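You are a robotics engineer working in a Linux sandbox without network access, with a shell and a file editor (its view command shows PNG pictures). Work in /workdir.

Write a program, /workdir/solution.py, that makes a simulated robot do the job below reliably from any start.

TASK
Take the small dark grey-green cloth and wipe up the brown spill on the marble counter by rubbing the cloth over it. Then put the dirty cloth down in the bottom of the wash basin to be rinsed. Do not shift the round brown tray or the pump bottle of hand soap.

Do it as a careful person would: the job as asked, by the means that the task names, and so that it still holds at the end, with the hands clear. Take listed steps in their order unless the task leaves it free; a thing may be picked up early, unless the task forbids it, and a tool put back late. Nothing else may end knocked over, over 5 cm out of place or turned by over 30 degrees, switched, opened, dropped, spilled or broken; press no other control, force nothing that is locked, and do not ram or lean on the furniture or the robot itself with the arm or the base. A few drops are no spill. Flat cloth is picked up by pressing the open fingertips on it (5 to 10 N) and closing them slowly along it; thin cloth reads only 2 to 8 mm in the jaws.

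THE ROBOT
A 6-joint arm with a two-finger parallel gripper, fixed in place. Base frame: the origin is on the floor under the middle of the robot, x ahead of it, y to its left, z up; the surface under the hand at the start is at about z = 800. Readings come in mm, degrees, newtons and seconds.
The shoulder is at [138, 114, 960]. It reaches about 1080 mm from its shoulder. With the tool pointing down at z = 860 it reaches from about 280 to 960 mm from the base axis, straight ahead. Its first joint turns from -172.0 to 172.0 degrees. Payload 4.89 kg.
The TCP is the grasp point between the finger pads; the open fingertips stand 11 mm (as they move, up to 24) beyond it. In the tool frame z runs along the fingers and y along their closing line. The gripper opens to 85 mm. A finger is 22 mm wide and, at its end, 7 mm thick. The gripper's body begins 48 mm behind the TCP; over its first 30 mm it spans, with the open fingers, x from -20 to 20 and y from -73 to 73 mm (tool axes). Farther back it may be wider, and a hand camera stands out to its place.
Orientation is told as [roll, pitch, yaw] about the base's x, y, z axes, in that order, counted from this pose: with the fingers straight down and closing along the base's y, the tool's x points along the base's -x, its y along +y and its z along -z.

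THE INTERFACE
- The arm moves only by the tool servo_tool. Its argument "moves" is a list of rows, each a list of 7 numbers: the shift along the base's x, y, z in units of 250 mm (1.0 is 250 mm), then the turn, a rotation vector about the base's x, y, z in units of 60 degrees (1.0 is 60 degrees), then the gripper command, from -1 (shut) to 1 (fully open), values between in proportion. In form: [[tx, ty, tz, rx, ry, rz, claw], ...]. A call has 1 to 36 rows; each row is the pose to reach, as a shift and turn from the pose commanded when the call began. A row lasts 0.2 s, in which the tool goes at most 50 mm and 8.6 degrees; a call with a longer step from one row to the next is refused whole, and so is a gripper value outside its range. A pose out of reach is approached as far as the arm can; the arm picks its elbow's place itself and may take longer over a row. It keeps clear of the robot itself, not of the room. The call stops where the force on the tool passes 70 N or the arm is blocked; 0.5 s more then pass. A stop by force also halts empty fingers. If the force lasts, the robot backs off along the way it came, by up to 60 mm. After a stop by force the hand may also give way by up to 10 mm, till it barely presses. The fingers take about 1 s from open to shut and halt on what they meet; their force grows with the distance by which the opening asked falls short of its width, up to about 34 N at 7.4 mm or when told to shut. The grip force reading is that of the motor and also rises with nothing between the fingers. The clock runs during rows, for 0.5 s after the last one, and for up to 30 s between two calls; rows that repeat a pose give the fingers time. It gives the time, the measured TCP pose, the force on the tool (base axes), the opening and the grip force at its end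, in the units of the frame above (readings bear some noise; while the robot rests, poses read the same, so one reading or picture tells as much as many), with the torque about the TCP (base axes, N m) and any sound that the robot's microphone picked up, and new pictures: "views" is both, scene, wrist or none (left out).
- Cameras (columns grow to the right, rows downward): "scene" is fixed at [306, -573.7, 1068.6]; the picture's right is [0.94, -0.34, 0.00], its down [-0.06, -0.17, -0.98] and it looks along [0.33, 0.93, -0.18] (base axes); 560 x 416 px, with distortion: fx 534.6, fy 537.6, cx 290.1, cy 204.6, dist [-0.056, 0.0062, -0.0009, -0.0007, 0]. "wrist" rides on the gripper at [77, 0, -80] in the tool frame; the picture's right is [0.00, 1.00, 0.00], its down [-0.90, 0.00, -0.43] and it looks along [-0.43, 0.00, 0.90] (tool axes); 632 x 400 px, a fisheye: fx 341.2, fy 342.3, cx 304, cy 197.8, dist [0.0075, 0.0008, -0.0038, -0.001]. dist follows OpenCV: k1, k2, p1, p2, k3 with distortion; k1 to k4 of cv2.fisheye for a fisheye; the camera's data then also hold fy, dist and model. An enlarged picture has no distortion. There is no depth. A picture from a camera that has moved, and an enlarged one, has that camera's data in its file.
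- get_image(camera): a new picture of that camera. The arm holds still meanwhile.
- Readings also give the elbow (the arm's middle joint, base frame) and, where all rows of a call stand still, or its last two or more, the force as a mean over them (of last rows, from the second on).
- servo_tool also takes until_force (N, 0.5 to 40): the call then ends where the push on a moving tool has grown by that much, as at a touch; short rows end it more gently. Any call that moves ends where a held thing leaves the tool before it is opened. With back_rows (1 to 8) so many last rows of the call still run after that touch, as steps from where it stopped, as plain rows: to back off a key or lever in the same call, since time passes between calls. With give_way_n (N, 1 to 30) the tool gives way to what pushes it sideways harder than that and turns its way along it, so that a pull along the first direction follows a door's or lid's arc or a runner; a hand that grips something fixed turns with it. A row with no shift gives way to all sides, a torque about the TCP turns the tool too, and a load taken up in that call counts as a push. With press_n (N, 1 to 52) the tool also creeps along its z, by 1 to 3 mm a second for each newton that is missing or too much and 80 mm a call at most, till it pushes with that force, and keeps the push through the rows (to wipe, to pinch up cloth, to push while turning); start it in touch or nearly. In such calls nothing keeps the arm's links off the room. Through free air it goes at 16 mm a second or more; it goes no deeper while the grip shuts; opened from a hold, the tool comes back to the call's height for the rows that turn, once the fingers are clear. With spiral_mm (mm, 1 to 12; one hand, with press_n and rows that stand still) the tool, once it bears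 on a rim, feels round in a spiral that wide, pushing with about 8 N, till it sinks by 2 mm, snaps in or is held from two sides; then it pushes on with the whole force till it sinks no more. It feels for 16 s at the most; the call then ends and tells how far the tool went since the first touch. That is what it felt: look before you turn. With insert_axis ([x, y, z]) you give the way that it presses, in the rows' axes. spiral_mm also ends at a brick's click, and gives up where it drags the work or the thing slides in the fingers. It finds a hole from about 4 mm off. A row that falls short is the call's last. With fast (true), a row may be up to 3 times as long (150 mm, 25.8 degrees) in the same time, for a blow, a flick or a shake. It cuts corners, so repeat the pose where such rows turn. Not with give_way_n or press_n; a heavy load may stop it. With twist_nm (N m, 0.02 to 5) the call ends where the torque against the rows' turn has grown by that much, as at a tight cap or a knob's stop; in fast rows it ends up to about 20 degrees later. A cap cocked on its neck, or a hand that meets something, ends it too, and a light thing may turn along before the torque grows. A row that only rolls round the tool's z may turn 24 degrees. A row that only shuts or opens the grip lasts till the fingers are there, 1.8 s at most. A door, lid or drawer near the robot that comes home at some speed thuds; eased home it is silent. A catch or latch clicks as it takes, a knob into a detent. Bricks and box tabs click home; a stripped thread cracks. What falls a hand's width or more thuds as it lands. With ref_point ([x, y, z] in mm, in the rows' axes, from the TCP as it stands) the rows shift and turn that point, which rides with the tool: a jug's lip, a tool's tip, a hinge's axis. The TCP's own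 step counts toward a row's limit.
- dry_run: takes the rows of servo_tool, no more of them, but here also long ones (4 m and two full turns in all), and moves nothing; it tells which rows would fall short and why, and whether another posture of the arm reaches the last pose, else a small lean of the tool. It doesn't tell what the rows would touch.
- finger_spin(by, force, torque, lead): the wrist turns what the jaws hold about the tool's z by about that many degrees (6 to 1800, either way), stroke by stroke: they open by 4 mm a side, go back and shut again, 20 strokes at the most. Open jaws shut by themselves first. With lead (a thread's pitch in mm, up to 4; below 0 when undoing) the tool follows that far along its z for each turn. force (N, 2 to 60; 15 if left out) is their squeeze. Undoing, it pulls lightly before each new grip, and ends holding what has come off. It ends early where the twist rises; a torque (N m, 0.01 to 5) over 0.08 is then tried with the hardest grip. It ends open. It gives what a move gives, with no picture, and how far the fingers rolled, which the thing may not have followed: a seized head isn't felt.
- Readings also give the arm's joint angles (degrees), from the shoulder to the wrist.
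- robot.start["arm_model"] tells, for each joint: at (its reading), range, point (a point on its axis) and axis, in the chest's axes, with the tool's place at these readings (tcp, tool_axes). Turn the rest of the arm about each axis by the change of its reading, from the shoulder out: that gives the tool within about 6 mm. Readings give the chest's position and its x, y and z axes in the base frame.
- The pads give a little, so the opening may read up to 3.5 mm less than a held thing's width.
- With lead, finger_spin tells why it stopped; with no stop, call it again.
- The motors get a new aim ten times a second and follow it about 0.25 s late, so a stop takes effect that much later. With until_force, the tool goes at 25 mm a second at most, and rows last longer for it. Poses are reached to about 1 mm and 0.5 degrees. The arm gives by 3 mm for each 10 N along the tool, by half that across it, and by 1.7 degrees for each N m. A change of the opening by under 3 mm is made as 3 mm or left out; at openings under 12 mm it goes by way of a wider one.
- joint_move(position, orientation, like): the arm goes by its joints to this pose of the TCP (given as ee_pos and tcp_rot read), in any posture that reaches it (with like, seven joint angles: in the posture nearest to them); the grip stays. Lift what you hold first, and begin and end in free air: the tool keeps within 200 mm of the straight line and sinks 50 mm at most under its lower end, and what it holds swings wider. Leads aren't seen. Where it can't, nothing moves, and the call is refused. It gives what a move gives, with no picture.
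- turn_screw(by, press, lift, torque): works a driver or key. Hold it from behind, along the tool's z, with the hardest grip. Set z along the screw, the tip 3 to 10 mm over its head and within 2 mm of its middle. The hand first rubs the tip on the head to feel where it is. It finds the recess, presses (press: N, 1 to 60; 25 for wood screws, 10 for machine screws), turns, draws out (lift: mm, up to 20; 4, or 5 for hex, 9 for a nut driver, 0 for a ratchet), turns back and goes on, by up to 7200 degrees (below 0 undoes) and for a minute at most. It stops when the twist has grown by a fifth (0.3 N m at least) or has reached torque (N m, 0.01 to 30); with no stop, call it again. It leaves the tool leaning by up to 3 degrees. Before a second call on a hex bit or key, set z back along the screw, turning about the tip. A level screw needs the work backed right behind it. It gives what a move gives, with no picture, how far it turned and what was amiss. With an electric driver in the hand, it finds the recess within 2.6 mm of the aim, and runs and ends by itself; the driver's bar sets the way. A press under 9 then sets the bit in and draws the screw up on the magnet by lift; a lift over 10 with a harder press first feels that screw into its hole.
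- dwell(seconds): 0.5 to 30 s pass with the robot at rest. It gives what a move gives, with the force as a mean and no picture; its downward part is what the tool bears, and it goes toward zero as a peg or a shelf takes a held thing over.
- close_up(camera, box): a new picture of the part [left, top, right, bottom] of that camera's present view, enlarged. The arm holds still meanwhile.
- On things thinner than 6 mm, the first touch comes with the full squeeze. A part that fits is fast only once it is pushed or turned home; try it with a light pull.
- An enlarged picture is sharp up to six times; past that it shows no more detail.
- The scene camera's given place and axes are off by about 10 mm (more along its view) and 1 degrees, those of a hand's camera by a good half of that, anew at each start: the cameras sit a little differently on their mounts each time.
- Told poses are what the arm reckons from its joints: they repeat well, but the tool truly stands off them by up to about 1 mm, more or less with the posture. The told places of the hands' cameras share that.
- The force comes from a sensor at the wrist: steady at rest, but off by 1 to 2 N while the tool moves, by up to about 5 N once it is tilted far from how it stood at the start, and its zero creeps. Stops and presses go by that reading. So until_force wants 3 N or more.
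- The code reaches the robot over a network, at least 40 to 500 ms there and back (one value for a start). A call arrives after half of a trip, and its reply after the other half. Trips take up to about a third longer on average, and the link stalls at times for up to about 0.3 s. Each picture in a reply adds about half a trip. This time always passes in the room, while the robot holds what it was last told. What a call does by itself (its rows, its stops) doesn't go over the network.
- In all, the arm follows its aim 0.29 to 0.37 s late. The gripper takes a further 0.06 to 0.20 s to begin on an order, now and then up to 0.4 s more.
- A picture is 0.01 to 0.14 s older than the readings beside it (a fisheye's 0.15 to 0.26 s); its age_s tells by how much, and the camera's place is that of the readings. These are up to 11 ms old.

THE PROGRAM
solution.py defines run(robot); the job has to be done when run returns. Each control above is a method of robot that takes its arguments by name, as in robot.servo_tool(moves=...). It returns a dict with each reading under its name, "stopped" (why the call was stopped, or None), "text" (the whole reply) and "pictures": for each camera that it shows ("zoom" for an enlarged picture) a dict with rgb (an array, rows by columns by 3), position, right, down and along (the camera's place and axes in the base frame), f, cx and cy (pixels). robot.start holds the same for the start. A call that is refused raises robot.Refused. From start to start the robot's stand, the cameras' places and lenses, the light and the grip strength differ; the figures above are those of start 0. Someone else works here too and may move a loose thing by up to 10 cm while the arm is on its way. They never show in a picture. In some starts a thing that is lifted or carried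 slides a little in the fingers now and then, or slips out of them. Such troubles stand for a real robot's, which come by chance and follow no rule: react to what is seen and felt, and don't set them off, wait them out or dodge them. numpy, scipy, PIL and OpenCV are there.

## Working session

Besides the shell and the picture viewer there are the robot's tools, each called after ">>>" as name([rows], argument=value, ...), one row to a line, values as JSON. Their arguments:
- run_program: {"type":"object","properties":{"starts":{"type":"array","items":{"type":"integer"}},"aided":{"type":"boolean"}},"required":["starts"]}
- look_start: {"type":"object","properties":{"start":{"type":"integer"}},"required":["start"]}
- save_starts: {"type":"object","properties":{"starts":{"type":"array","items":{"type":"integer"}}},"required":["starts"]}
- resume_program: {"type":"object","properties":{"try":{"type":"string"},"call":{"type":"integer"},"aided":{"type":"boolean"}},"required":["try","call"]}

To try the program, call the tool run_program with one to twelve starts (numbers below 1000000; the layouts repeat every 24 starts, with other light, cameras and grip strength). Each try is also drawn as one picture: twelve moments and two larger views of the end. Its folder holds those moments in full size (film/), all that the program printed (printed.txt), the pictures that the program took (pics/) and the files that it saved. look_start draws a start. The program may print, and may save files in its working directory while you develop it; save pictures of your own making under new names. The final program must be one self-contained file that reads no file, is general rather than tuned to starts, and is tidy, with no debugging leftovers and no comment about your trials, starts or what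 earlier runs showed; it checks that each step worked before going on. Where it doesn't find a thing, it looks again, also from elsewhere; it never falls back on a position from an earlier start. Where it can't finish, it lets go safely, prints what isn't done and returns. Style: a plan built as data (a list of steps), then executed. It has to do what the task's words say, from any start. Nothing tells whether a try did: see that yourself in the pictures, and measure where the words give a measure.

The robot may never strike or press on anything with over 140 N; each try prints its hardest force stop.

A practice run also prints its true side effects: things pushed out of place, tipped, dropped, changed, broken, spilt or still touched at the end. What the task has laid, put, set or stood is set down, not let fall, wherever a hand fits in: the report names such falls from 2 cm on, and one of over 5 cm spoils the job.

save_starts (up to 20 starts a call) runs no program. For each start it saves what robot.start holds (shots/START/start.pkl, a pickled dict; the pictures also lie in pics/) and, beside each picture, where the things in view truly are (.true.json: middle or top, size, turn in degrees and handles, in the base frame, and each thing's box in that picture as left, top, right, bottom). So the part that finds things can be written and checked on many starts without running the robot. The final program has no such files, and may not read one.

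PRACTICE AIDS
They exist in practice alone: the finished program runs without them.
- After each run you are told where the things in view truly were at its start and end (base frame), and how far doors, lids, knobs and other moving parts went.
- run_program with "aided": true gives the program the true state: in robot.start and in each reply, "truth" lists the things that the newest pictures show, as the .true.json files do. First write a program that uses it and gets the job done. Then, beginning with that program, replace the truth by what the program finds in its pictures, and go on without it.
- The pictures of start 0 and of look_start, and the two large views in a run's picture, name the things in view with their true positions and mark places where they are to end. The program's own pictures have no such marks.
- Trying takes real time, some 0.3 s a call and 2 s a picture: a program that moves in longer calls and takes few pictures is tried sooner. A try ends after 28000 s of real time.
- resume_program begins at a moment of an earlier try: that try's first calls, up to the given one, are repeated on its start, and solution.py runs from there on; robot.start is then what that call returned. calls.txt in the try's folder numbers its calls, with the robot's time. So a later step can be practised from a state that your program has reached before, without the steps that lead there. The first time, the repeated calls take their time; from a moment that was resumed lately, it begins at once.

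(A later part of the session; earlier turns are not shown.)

View /workdir/dev/scene0.png

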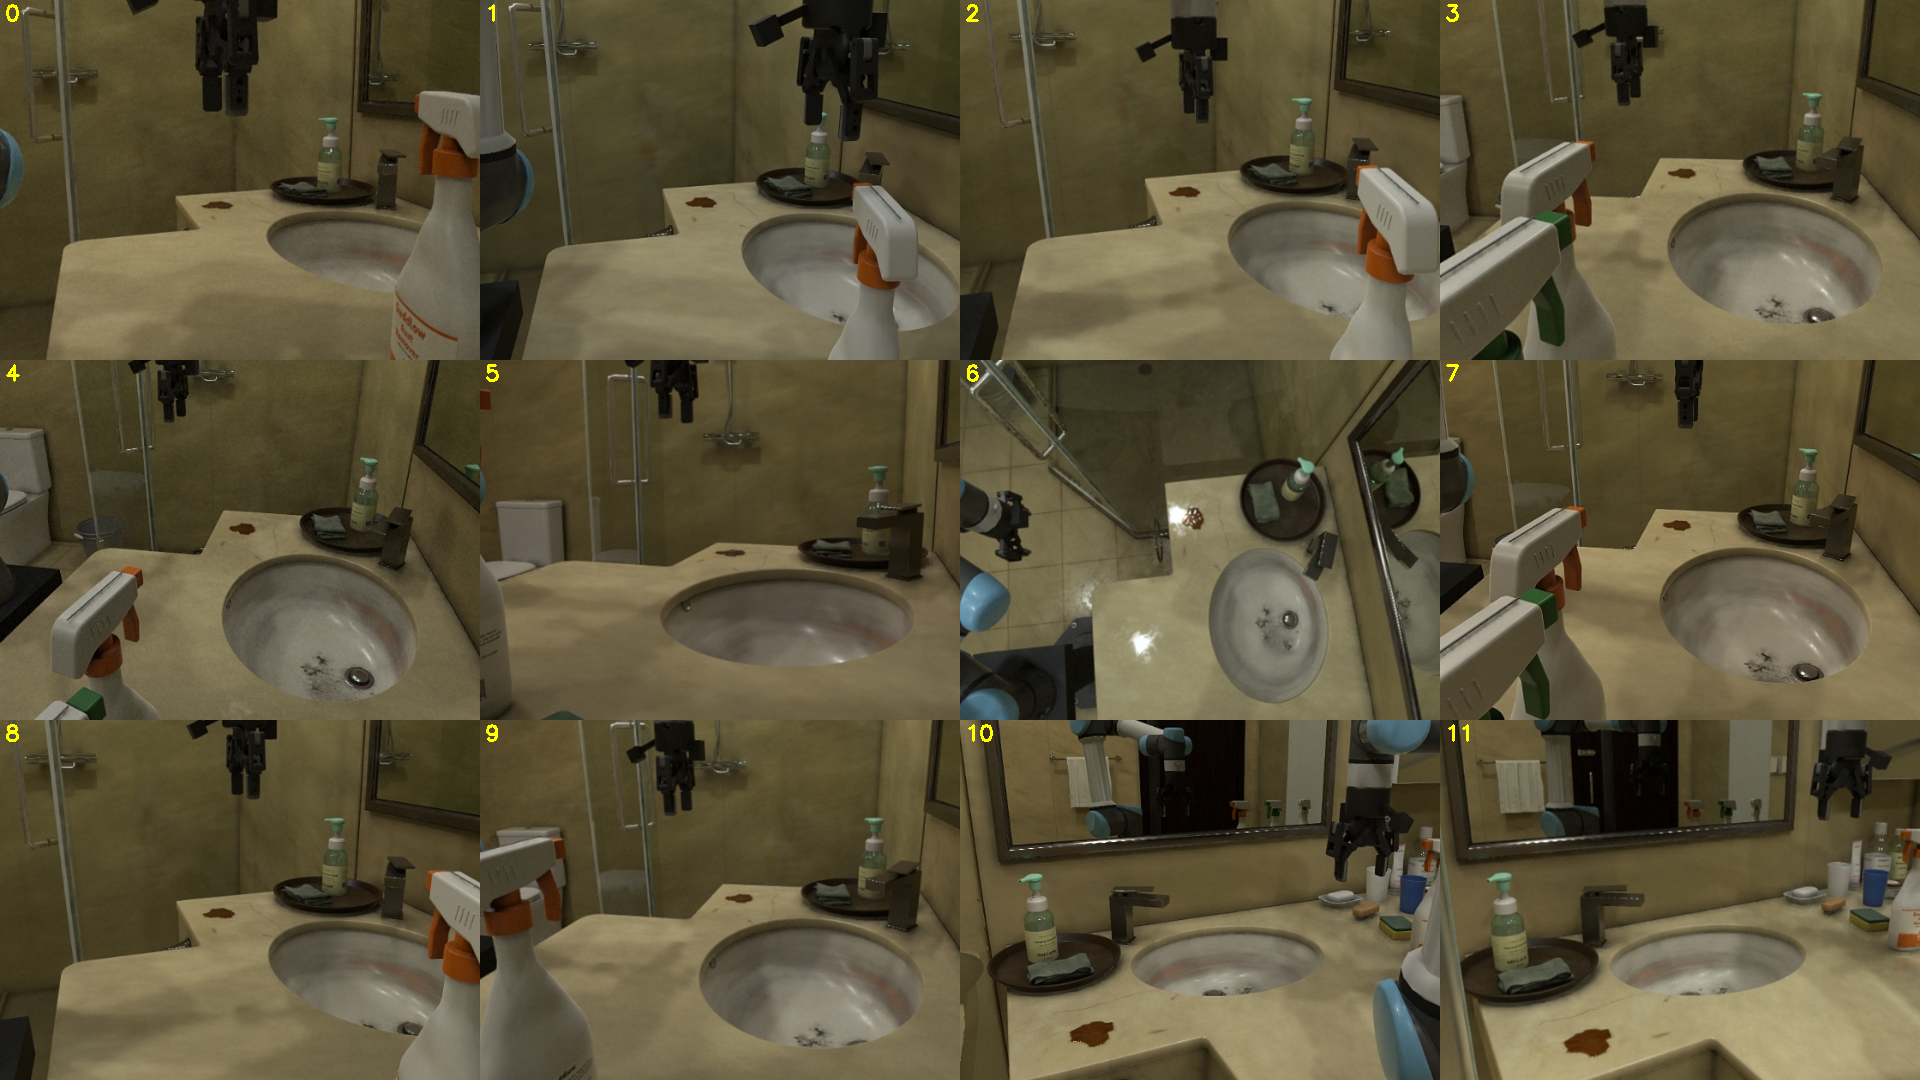

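View /workdir/dev/scene1.png

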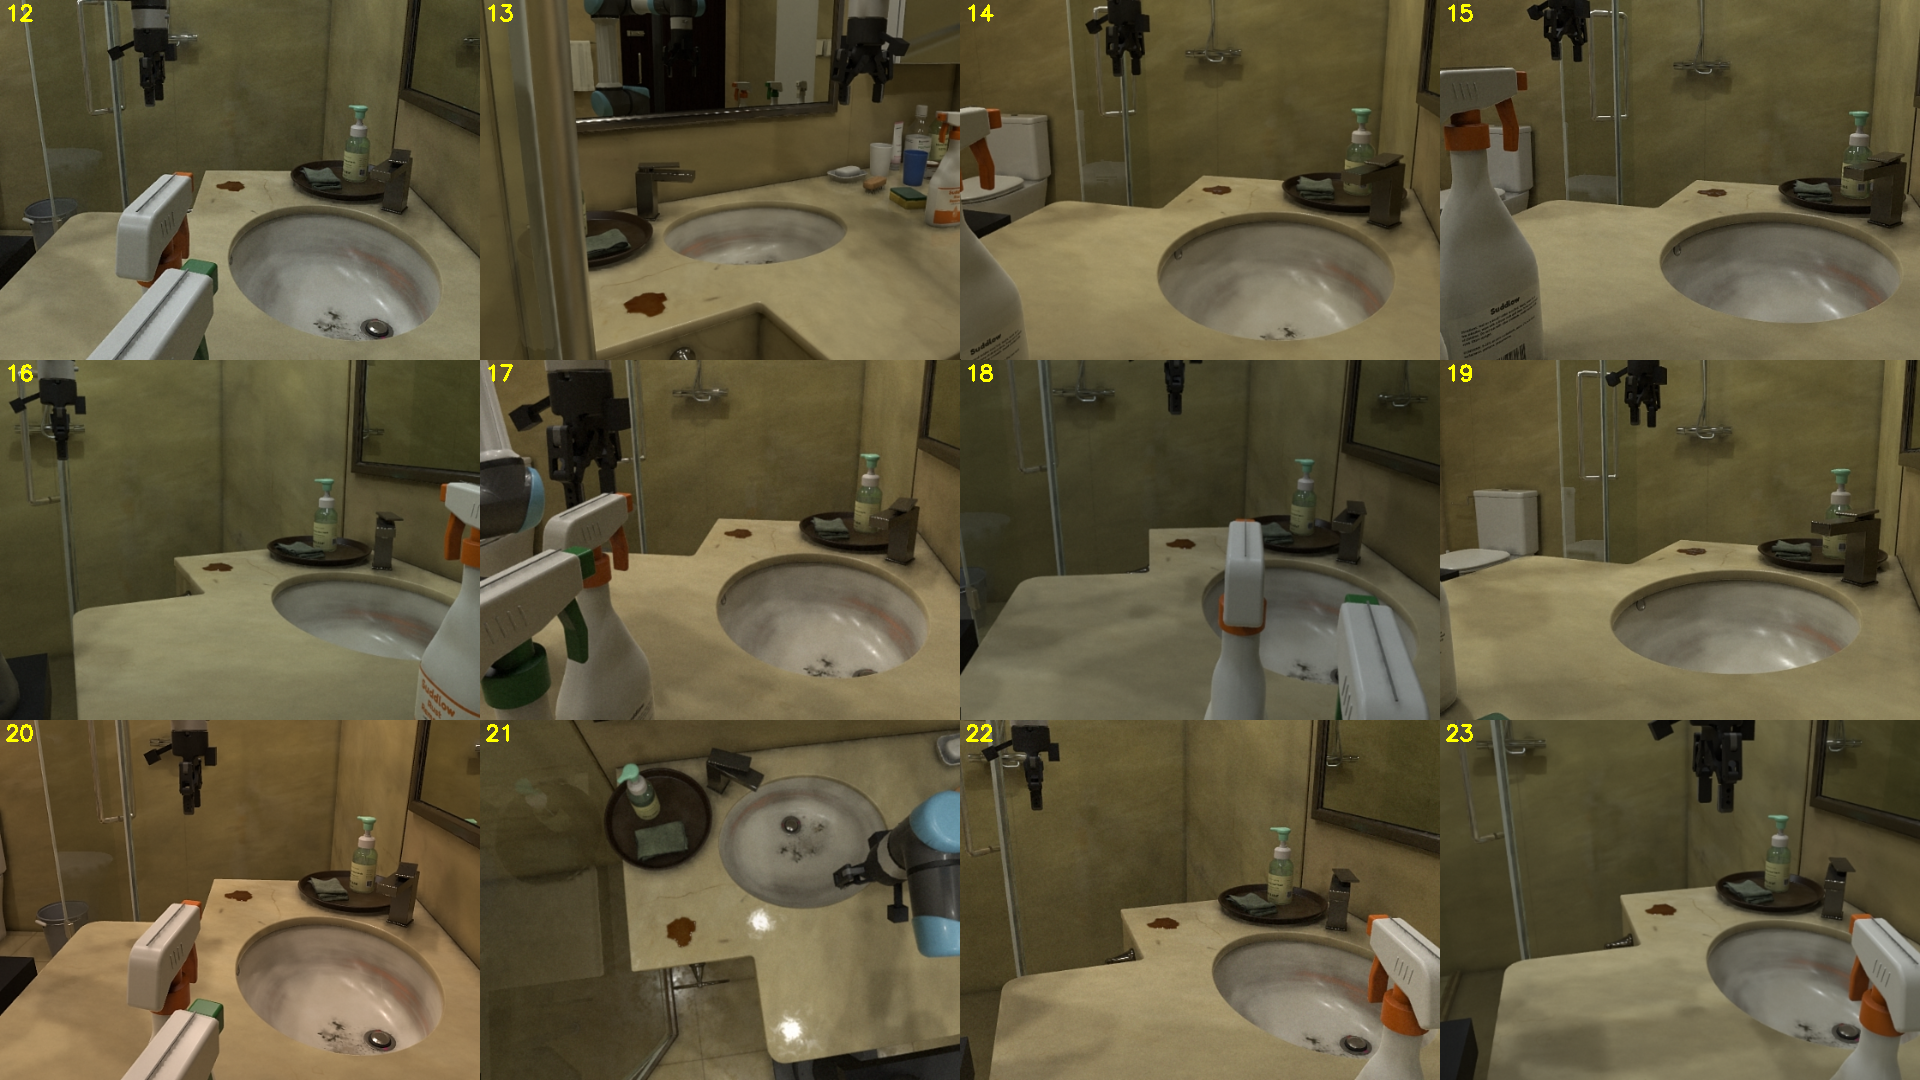

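View /workdir/dev/wrist0.png

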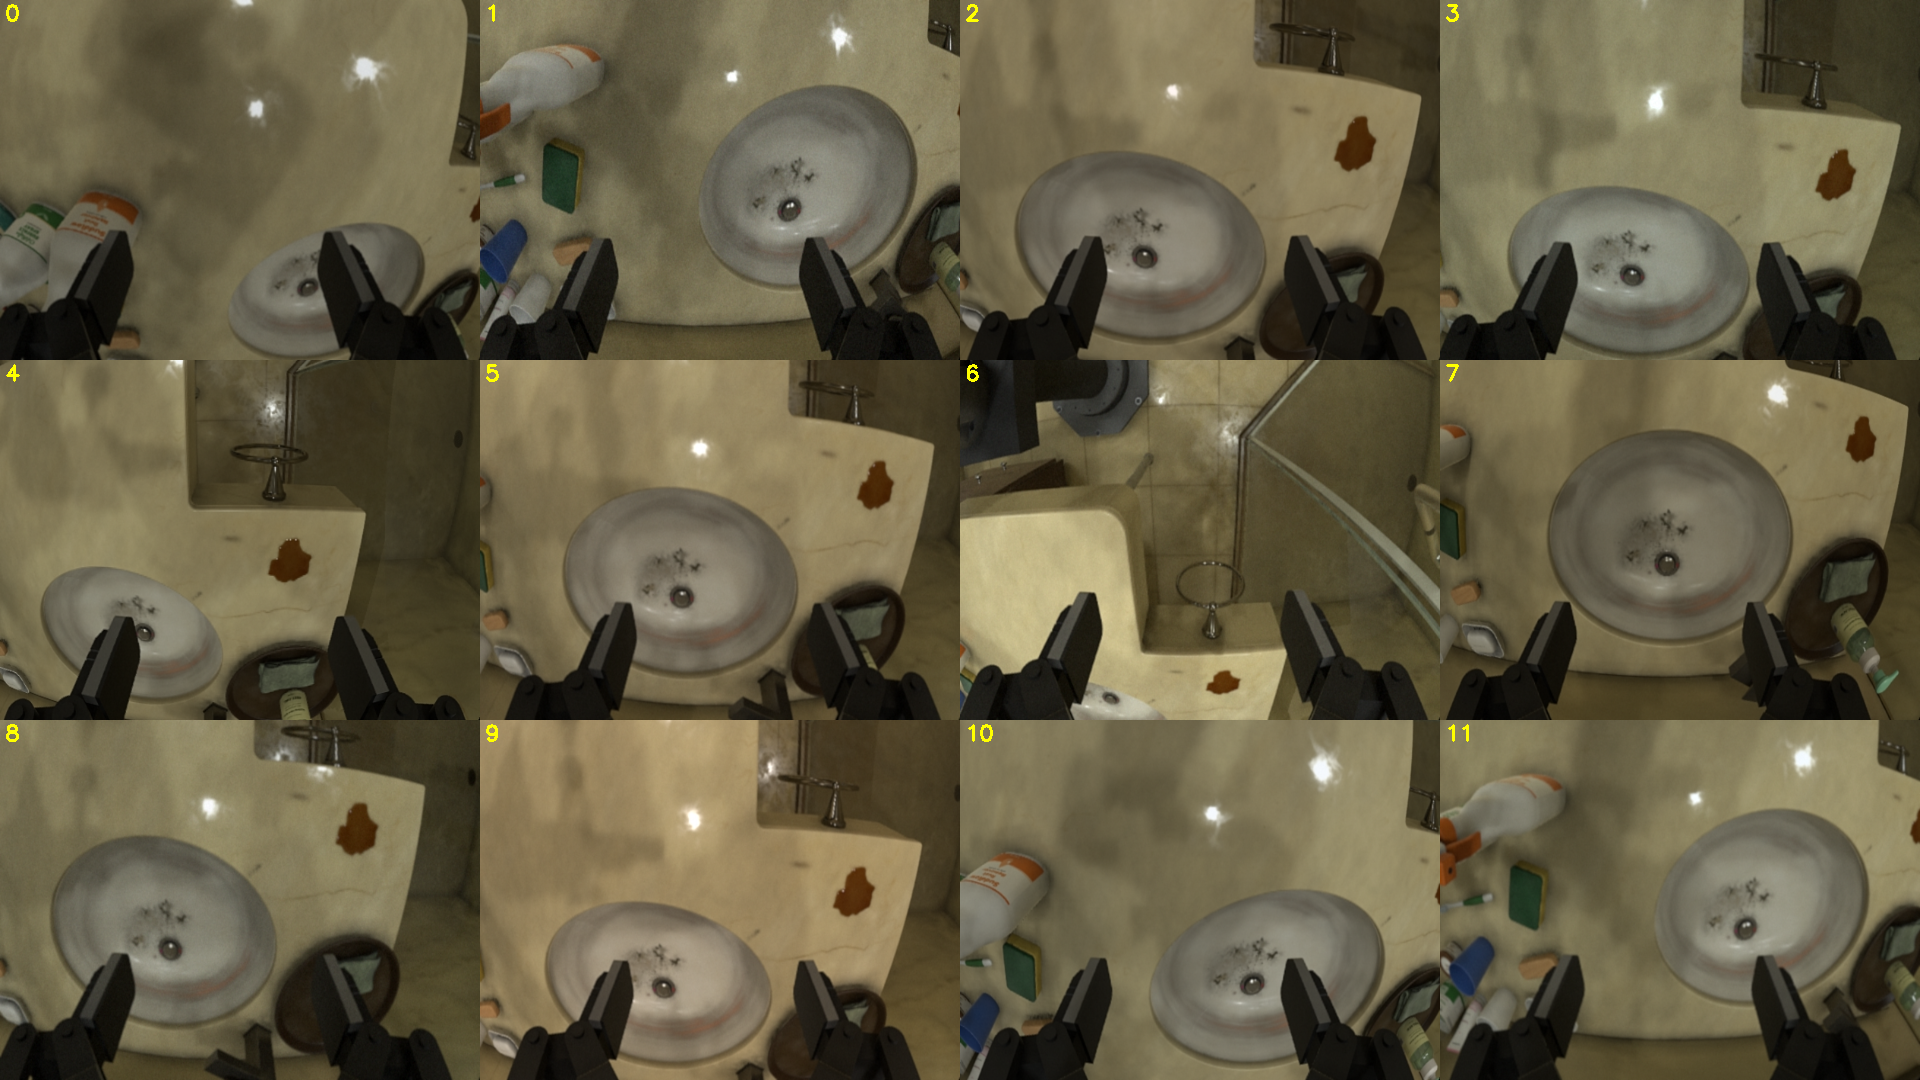

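```bash
cd /workdir; python3 -c "
import cv2,pickle
a=[cv2.resize(pickle.load(open(f'shots/{i}/start.pkl','rb'))['pictures']['scene']['rgb'][:,:,::-1],None,fx=1.7,fy=1.7,interpolation=cv2.INTER_CUBIC) for i in (6,21)]
cv2.imwrite('dev/a.png',cv2.hconcat(a))"; cat shots/8/pics/000_scene.true.json; echo; cat shots/8/pics/000_wrist.true.json; echo; cat shots/18/pics/000_wrist.true.json
```

```text
{"time_s": 0.0, "things": [{"name": "cleaning cloth", "centre": [770.0, 491.0, 814.0], "corners": [[814.0, 432.0, 806.0], [803.0, 558.0, 817.0], [723.0, 556.0, 821.0], [730.0, 436.0, 822.0]], "top_z": 831.0, "own_corners": [[720.0, 548.0, 816.0], [723.0, 556.0, 821.0], [803.0, 552.0, 806.0], [804.0, 541.0, 805.0]], "lies_open": 0.18, "box": [326, 189, 388, 215]}, {"name": "wash basin", "top": [770.0, 124.0, 648.0], "size": [180.0, 120.0], "yaw": -90.0}, {"name": "tap lever", "centre": [901.0, 302.0, 931.0], "handles": [[885.0, 265.0, 931.0]], "moves": "turns", "axis": [-0.92, 0.39, 0.0], "pivot": [918.0, 342.0, 929.0], "now": -0.0, "shut_open": [0.0, 25.0], "box": [451, 157, 485, 172]}, {"name": "tap temperature swivel", "centre": [912.0, 328.0, 923.0], "handles": [[887.0, 269.0, 930.0]], "moves": "turns", "axis": [0.0, 0.0, 1.0], "pivot": [912.0, 328.0, 920.0], "now": 14.0, "shut_open": [-40.0, 40.0]}, {"name": "soap pump", "centre": [864.0, 522.0, 980.0], "handles": [[865.0, 521.0, 997.0]], "moves": "slides", "axis": [0.0, 0.0, -1.0], "now": -0.0, "shut_open": [0.0, 12.0], "box": [379, 113, 403, 134]}, {"name": "pump collar", "centre": [865.0, 521.0, 883.0], "size": [43.0, 43.0, 141.0], "yaw": -68.0, "tilt": 0, "foot_top_z": [812.0, 953.0], "box": [383, 133, 403, 166]}]}
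{"time_s": 0.0, "things": [{"name": "cleaning cloth", "centre": [770.0, 491.0, 814.0], "corners": [[814.0, 432.0, 806.0], [803.0, 558.0, 817.0], [723.0, 556.0, 821.0], [730.0, 436.0, 822.0]], "top_z": 831.0, "own_corners": [[720.0, 548.0, 816.0], [723.0, 556.0, 821.0], [803.0, 552.0, 806.0], [804.0, 541.0, 805.0]], "lies_open": 0.18, "box": [440, 255, 503, 308]}, {"name": "wash basin", "top": [770.0, 124.0, 648.0], "size": [180.0, 120.0], "yaw": -90.0}, {"name": "tap lever", "centre": [901.0, 302.0, 931.0], "handles": [[885.0, 265.0, 931.0]], "moves": "turns", "axis": [-0.92, 0.39, 0.0], "pivot": [918.0, 342.0, 929.0], "now": -0.0, "shut_open": [0.0, 25.0], "box": [288, 397, 364, 426]}, {"name": "tap temperature swivel", "centre": [912.0, 328.0, 923.0], "handles": [[887.0, 269.0, 930.0]], "moves": "turns", "axis": [0.0, 0.0, 1.0], "pivot": [912.0, 328.0, 920.0], "now": 14.0, "shut_open": [-40.0, 40.0], "box": [336, 403, 357, 409]}, {"name": "soap pump", "centre": [864.0, 522.0, 980.0], "handles": [[865.0, 521.0, 997.0]], "moves": "slides", "axis": [0.0, 0.0, -1.0], "now": -0.0, "shut_open": [0.0, 12.0], "box": [496, 413, 507, 424]}, {"name": "pump collar", "centre": [865.0, 521.0, 883.0], "size": [43.0, 43.0, 141.0], "yaw": -68.0, "tilt": 0, "foot_top_z": [812.0, 953.0]}]}
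{"time_s": 0.0, "things": [{"name": "cleaning cloth", "centre": [770.0, 491.0, 814.0], "corners": [[814.0, 432.0, 806.0], [803.0, 558.0, 817.0], [723.0, 556.0, 821.0], [730.0, 436.0, 822.0]], "top_z": 831.0, "own_corners": [[720.0, 548.0, 816.0], [723.0, 556.0, 821.0], [803.0, 552.0, 806.0], [804.0, 541.0, 805.0]], "lies_open": 0.18, "box": [349, 261, 438, 313]}, {"name": "wash basin", "top": [770.0, 123.0, 648.0], "size": [180.0, 120.0], "yaw": -90.0}, {"name": "soap pump", "centre": [864.0, 522.0, 980.0], "handles": [[865.0, 520.0, 997.0]], "moves": "slides", "axis": [0.0, 0.0, -1.0], "now": -0.0, "shut_open": [0.0, 12.0], "box": [409, 389, 451, 427]}, {"name": "tap lever", "centre": [901.0, 302.0, 931.0], "handles": [[885.0, 265.0, 931.0]], "moves": "turns", "axis": [-0.92, 0.39, 0.0], "pivot": [918.0, 341.0, 929.0], "now": -0.0, "shut_open": [0.0, 25.0], "box": [230, 387, 300, 414]}, {"name": "pump collar", "centre": [865.0, 520.0, 883.0], "size": [43.0, 43.0, 141.0], "yaw": -68.0, "tilt": 0, "foot_top_z": [812.0, 953.0], "box": [398, 357, 434, 400]}, {"name": "tap temperature swivel", "centre": [912.0, 328.0, 923.0], "handles": [[887.0, 269.0, 930.0]], "moves": "turns", "axis": [0.0, 0.0, 1.0], "pivot": [912.0, 328.0, 920.0], "now": 14.0, "shut_open": [-40.0, 40.0], "box": [278, 394, 296, 399]}]}
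```

View /workdir/dev/a.png

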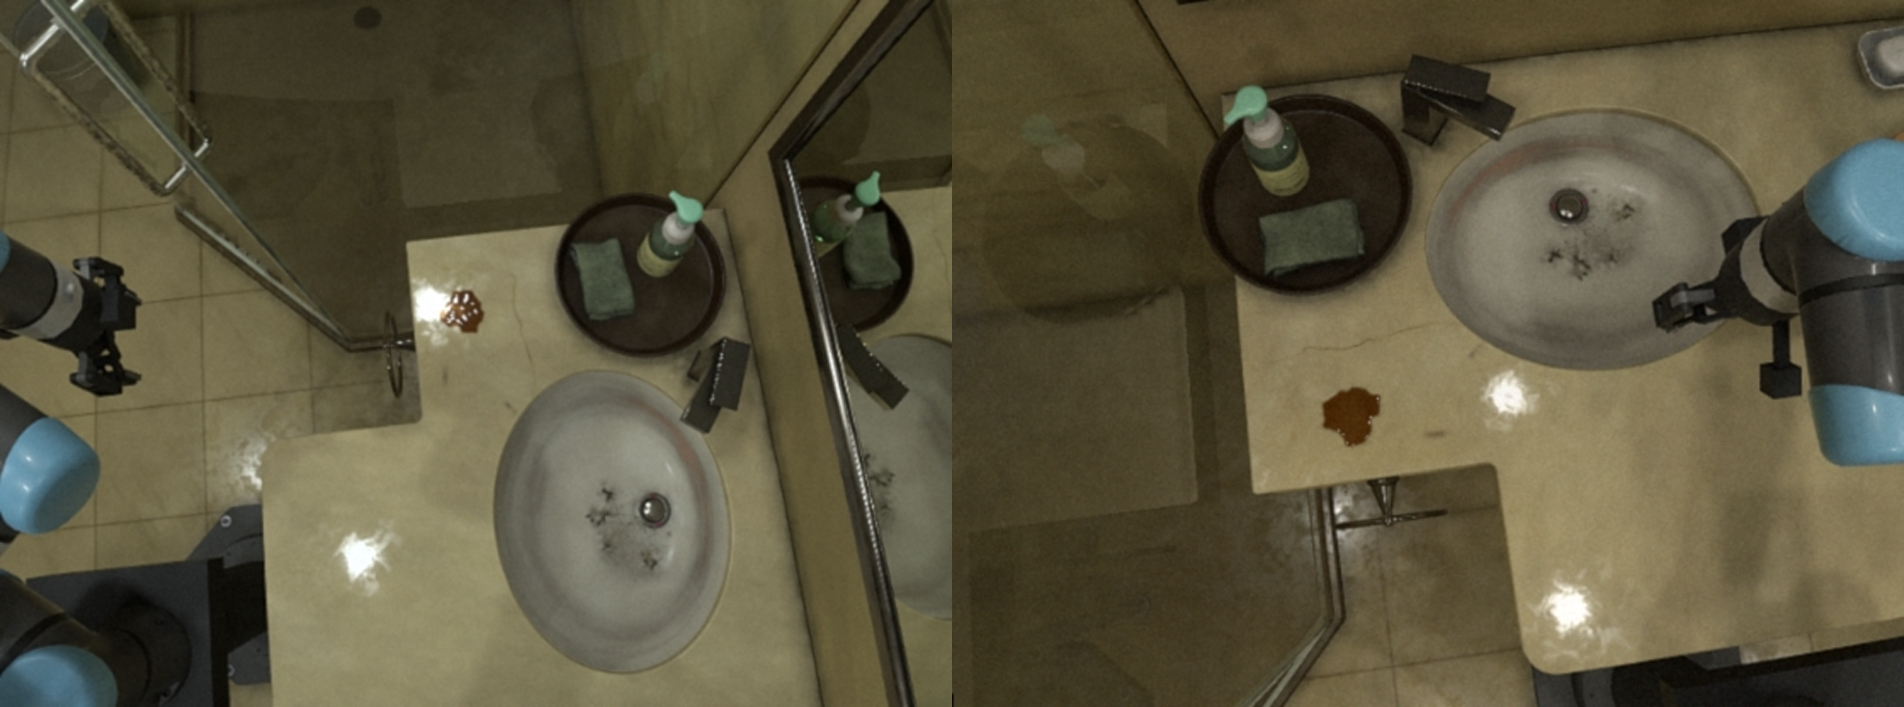

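```bash
cd /workdir; cat > dev/geo.py <<'E'
import numpy as np,cv2,pickle,json
def project(pic,P):
    P=np.asarray(P,float)
    d=P-np.asarray(pic['position'],float)
    x=d@np.asarray(pic['right']);y=d@np.asarray(pic['down']);z=d@np.asarray(pic['along'])
    f=pic['f'];fy=pic.get('fy',f);k=pic.get('dist')
    if pic.get('model')=='fisheye':
        r=np.hypot(x,y)+1e-9;t=np.arctan2(r,z);t2=t*t
        td=t*(1+t2*(k[0]+t2*(k[1]+t2*(k[2]+t2*k[3]))))
        u=x/r*td;v=y/r*td;ok=t<1.4
    else:
        ok=z>1;zz=np.where(ok,z,1);u=x/zz;v=y/zz
        if k is not None and len(k)>=5:
            r2=u*u+v*v;s=1+r2*(k[0]+r2*(k[1]+r2*k[4]));ok&=r2<2
            u,v=u*s+2*k[2]*u*v+k[3]*(r2+2*u*u),v*s+k[2]*(r2+2*v*v)+2*k[3]*u*v
    return np.stack([np.where(ok,pic['cx']+f*u,-1e4),np.where(ok,pic['cy']+fy*v,-1e4)],-1)
def ortho(pic,x0,x1,y0,y1,z,res=1.0,grid=True):
    xs=np.arange(x1,x0,-res);ys=np.arange(y1,y0,-res)
    X,Y=np.meshgrid(xs,ys,indexing='ij')
    uv=project(pic,np.stack([X,Y,np.full_like(X,z)],-1)).astype(np.float32)
    im=cv2.remap(pic['rgb'],uv[...,0],uv[...,1],cv2.INTER_CUBIC)[:,:,::-1].copy()
    if grid:
        for x in range(int(np.ceil(x0/50)*50),int(x1),50):
            r=int((x1-x)/res);cv2.line(im,(0,r),(8,r),(0,255,255),1);cv2.putText(im,str(x),(10,r+4),0,0.4,(0,255,255),1)
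            for y in range(int(np.ceil(y0/50)*50),int(y1),50):
                cv2.drawMarker(im,(int((y1-y)/res),r),(255,255,0),cv2.MARKER_CROSS,5,1)
        for y in range(int(np.ceil(y0/50)*50),int(y1),50):
            c=int((y1-y)/res);cv2.putText(im,str(y),(c-12,14),0,0.4,(0,255,255),1)
    return im
def start(i): return pickle.load(open(f'/workdir/shots/{i}/start.pkl','rb'))
def loadpic(path):
    p=json.load(open(path[:-4]+'.json'));p['rgb']=cv2.imread(path)[:,:,::-1].copy();return p
E
python3 -c "
import sys;sys.path.insert(0,'dev')
from geo import *
a=[ortho(start(i)['pictures'][c],200,1100,-150,750,800) for i,c in ((21,'scene'),(18,'wrist'))]
cv2.imwrite('dev/a.png',cv2.hconcat(a))"
```

```text
(no output)
```

View /workdir/dev/a.png

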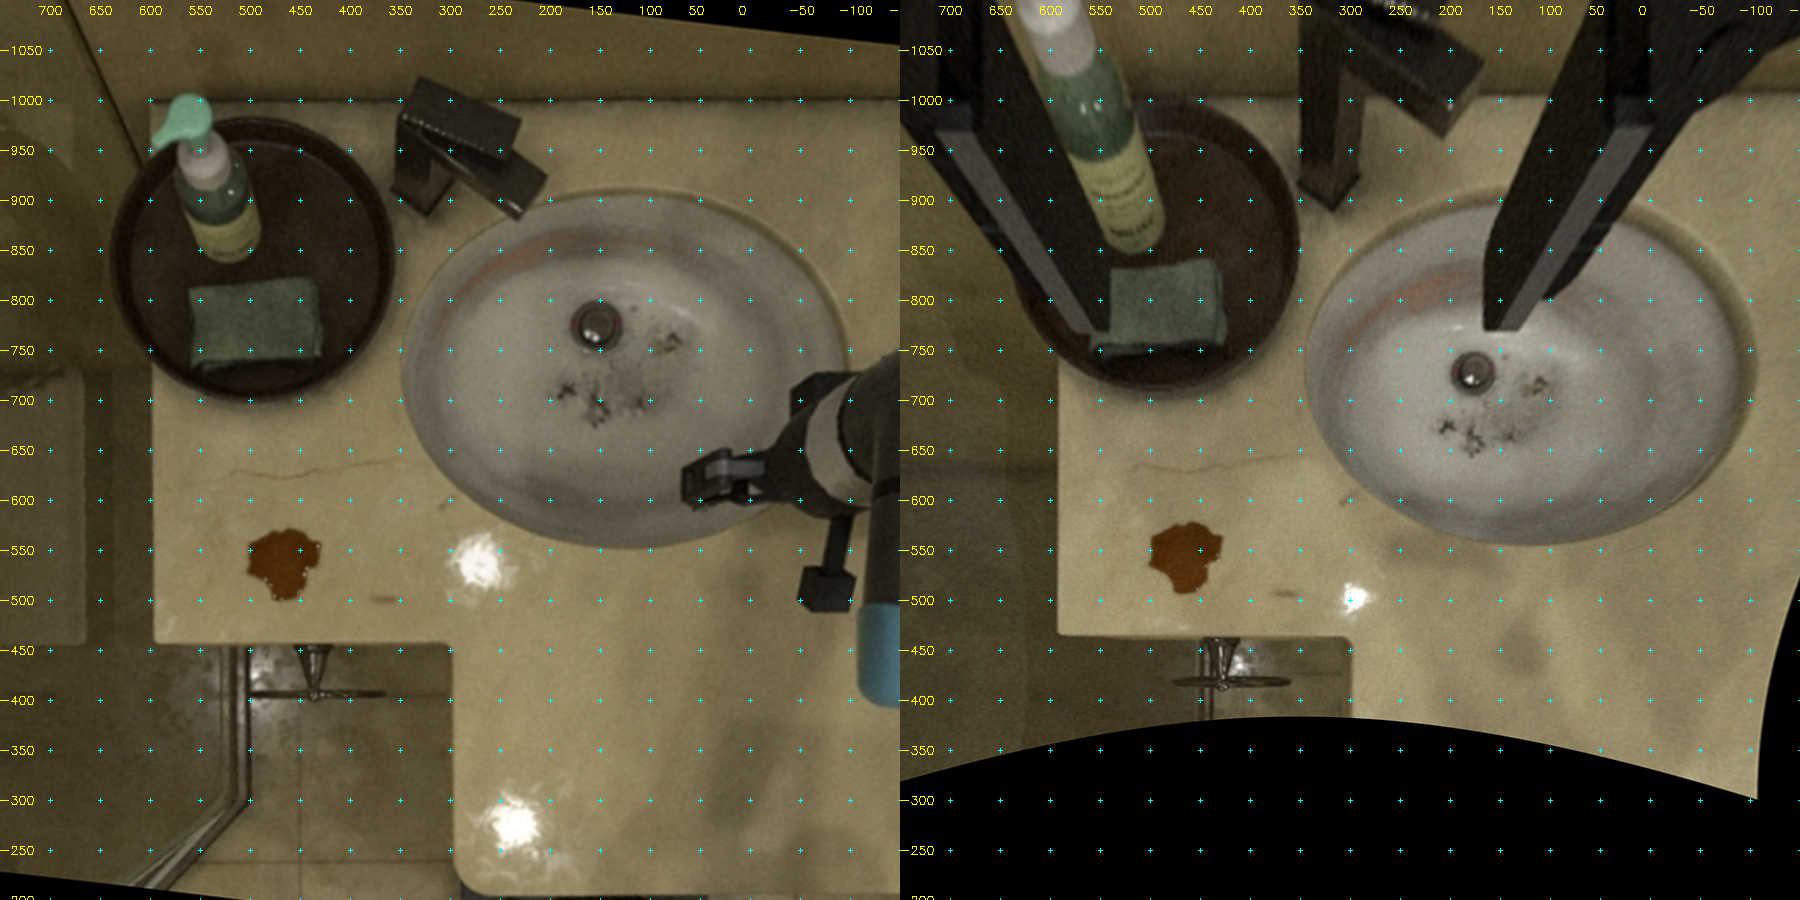

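```bash
cd /workdir; cat > dev/lib.py <<'E'
import numpy as np, cv2, time
from scipy.spatial.transform import Rotation as Rot
def rpy(r,p,y): return Rot.from_euler('xyz',[r,p,y],degrees=True)
class Arm:
    def __init__(s,robot,claw=1.0):
        s.r=robot; s.last=robot.start; s.claw=claw
    @property
    def pos(s): return np.array(s.last['ee_pos'],float)
    @property
    def rot(s): return rpy(*s.last['tcp_rot'])
    def show(s,tag):
        l=s.last
        print(tag,'t',l['time_s'],'pos',l['ee_pos'],'rot',l['tcp_rot'],'F',l['ft_force'],'T',l['torque'],'w',l['width'],'g',l['grasp_force'],'stop',l['stopped'])
        for t in l.get('truth',[]) if isinstance(l.get('truth',[]),list) else l['truth'].get('things',[]):
            if t['name']=='cleaning cloth': print('      ',t)
    def rows(s,pos,rot=None,step=45,claw=None):
        d=np.asarray(pos,float)-s.pos
        rv=np.zeros(3) if rot is None else np.degrees((rot*s.rot.inv()).as_rotvec())
        n=int(max(1,np.ceil(np.linalg.norm(d)/step),np.ceil(np.linalg.norm(rv)/7.5)))
        c=s.claw if claw is None else claw
        return [[*(d*k/n/250),*(rv*k/n/60),c] for k in range(1,n+1)]
    def go(s,pos,rot=None,step=45,hold=1,tag='go',**kw):
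        rows=s.rows(pos,rot,step); rows+=[rows[-1]]*hold
        return s.servo(rows,tag,**kw)
    def servo(s,rows,tag='',**kw):
        rows=[[float(v) for v in r] for r in rows]
        s.last=s.r.servo_tool(moves=rows,**kw); s.claw=rows[-1][6]; s.show(tag); return s.last
E
cat dev/lib.py > solution.py; cat >> solution.py <<'E'
def run(robot):
    a=Arm(robot)
    tr=robot.start['truth']; print(tr)
    c=np.array([t for t in tr if t['name']=='cleaning cloth'][0]['centre'])
    a.go([c[0]-220,c[1]-200,1100],rpy(0,0,0),views='both')
    a.go([c[0]-200,c[1]-30,1050],rpy(0,0,0),views='both')
    R=rpy(0,-12,0)
    a.go([c[0]-100,c[1],950],R,views='both')
    a.go([c[0]-15,c[1],880],R,views='both')
    print(a.last['text'])
    robot.close_up(camera='scene',box=[250,20,450,260])
    a.go([c[0]-3,c[1],810],R,step=5,until_force=6,views='both',tag='touch')
    print(a.last['text'])
    rows=[[0,0,0,0,0,0,1]]*3+[[0,0,0,0,0,0,1-2*k/15] for k in range(1,16)]+[[0,0,0,0,0,0,-1]]*3
    a.servo(rows,'pinch',press_n=7,views='both')
    print(a.last['text'])
    a.go(a.pos+[-5,0,40],step=10,views='both')
    a.go(a.pos+[-20,0,80],step=20,views='both')
    robot.close_up(camera='scene',box=[250,20,450,260])
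    a.go([c[0]-230,c[1]-26,980],rpy(0,0,0),step=25,views='both')
    robot.close_up(camera='scene',box=[180,20,380,260])
E
```

```text
(no output)
```

>>> run_program(starts=[0], aided=true)

```text
start 0: the program ran to its end; ended at 28 s after 12 calls; force stops 0; side effects: cloth is still touched; cloth was laid on the spill, not wiped over it; picture: runs/004_start0/film.png
truly, at the start (base frame, mm): cleaning cloth middle [820.0, 491.0, 814.0], its own corners [[770.0, 548.0, 816.0], [773.0, 556.0, 821.0], [853.0, 552.0, 806.0], [854.0, 541.0, 805.0]], 18% lying open; wash basin top [820.0, 124.0, 648.0], turned -90.0 degrees; rust remover trigger middle [583.0, -249.0, 1025.0], turned to -0.0 degrees (shut 0.0, open 20.0); rust remover middle [575.0, -285.0, 935.0], turned -102.0 degrees; surface cleaner middle [600.0, -420.0, 935.0], turned -108.0 degrees
truly, at the end (base frame, mm): cleaning cloth middle [595.0, 465.0, 955.0], its own corners [[551.0, 498.0, 947.0], [557.0, 504.0, 942.0], [619.0, 473.0, 909.0], [609.0, 475.0, 907.0]], 8% lying open; wash basin top [820.0, 124.0, 648.0], turned -90.0 degrees; soap pump middle [914.0, 522.0, 980.0], slid to -0.0 (shut 0.0, open 12.0); pump collar middle [915.0, 521.0, 883.0], turned -68.0 degrees; round tray middle [880.0, 495.0, 812.0], turned -90.0 degrees; hand soap bottle middle [915.0, 521.0, 871.0], turned -68.0 degrees; left towel ring middle [454.0, 444.0, 657.0], turned to 0.0 degrees (shut 0.0, open 90.0); tap lever middle [951.0, 302.0, 931.0], turned to -0.0 degrees (shut 0.0, open 25.0); tap temperature swivel middle [962.0, 328.0, 923.0], turned to 14.0 degrees (shut -40.0, open 40.0)
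truly, parts that move: rust remover trigger turns from 0 (shut) to 20 (open) degrees: -0 at the start, -0 to -0 on the way, -0 at the end; tap lever turns from 0 (shut) to 25 (open) degrees: -0 at the start, -0 to -0 on the way, -0 at the end; tap temperature swivel turns from -40 (shut) to 40 (open) degrees: 14 at the start, 14 to 14 on the way, 14 at the end; soap pump slides from 0 (shut) to 12 (open) mm: -0 at the start, -0 to -0 on the way, -0 at the end; left towel ring turns from 0 (shut) to 90 (open) degrees: 0 at the start, 0 to 0 on the way, 0 at the end; pop-up waste slides from 0 (shut) to 11 (open) mm: -0 at the start, -0 to -0 on the way, -0 at the end
about the tool's z of: [150.0, -200.0]
chest position: [-0.2, 0.0, 960.1]
chest axes: [[1.0, 0.0, 0.0001], [0.0, 1.0, 0.0], [-0.0001, 0.0, 1.0]]
stopped in row 15: the force on the tool changed by as much as was asked; the commanded pose now lies on the row's line, as far along as the tool got
pinch t 20.5 pos [813.2, 490.6, 838.7] rot [0.0, -12.0, -0.2] F [0.2, 0.7, 7.4] T [-0.19, 0.1, -0.04] w 16.1 g 30.4 stop None
       {'name': 'cleaning cloth', 'centre': [823.0, 491.0, 820.0], 'corners': [[862.0, 454.0, 805.0], [844.0, 535.0, 812.0], [785.0, 532.0, 820.0], [795.0, 459.0, 811.0]], 'top_z': 850.0, 'own_corners': [[780.0, 525.0, 816.0], [785.0, 532.0, 820.0], [848.0, 529.0, 805.0], [851.0, 518.0, 805.0]], 'lies_open': 0.1}
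time_s: 20.5
ee_pos: [813.2, 490.6, 838.7]
tcp_rot: [0.0, -12.0, -0.2]
ft_force: [0.2, 0.7, 7.4]
mean force: [0.31, 0.24, 8.6]
torque: [-0.19, 0.1, -0.04]
width: 16.1
grasp_force: 30.4
joint angles: [25.9, 61.1, 0.0, 45.0, 116.9, 95.2, 25.6]
elbow: [392.0, 168.9, 1164.9]
joints allow a turn about the tool's z of: [150.0, -200.0]
chest position: [-0.3, -0.1, 960.1]
chest axes: [[1.0, 0.0, 0.0002], [0.0, 1.0, 0.0001], [-0.0002, -0.0001, 1.0]]
go t 22.6 pos [807.0, 490.2, 874.7] rot [0.0, -11.9, -0.1] F [0.3, 0.3, -0.8] T [-0.09, 0.05, 0.0] w 15.5 g 28.7 stop None
       {'name': 'cleaning cloth', 'centre': [817.0, 490.0, 851.0], 'corners': [[837.0, 525.0, 825.0], [782.0, 529.0, 830.0], [780.0, 465.0, 840.0], [849.0, 457.0, 844.0]], 'top_z': 886.0, 'own_corners': [[775.0, 522.0, 834.0], [782.0, 529.0, 830.0], [849.0, 497.0, 811.0], [841.0, 499.0, 807.0]], 'lies_open': 0.08}
go t 24.7 pos [787.2, 490.9, 954.4] rot [0.0, -11.9, -0.1] F [0.8, 0.4, -1.3] T [-0.12, 0.08, -0.02] w 15.5 g 28.5 stop None
       {'name': 'cleaning cloth', 'centre': [797.0, 491.0, 931.0], 'corners': [[818.0, 526.0, 905.0], [762.0, 530.0, 910.0], [760.0, 466.0, 919.0], [829.0, 458.0, 924.0]], 'top_z': 966.0, 'own_corners': [[756.0, 523.0, 913.0], [762.0, 530.0, 910.0], [830.0, 498.0, 891.0], [821.0, 500.0, 887.0]], 'lies_open': 0.08}
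go t 27.8 pos [590.2, 465.1, 979.8] rot [0.2, -0.1, -0.1] F [0.6, -0.1, -0.1] T [0.02, 0.13, 0.01] w 15.5 g 28.8 stop None
       {'name': 'cleaning cloth', 'centre': [595.0, 466.0, 955.0], 'corners': [[639.0, 474.0, 968.0], [557.0, 504.0, 942.0], [557.0, 440.0, 951.0], [625.0, 433.0, 941.0]], 'top_z': 994.0, 'own_corners': [[551.0, 498.0, 947.0], [557.0, 504.0, 942.0], [618.0, 473.0, 909.0], [609.0, 475.0, 907.0]], 'lies_open': 0.08}
```

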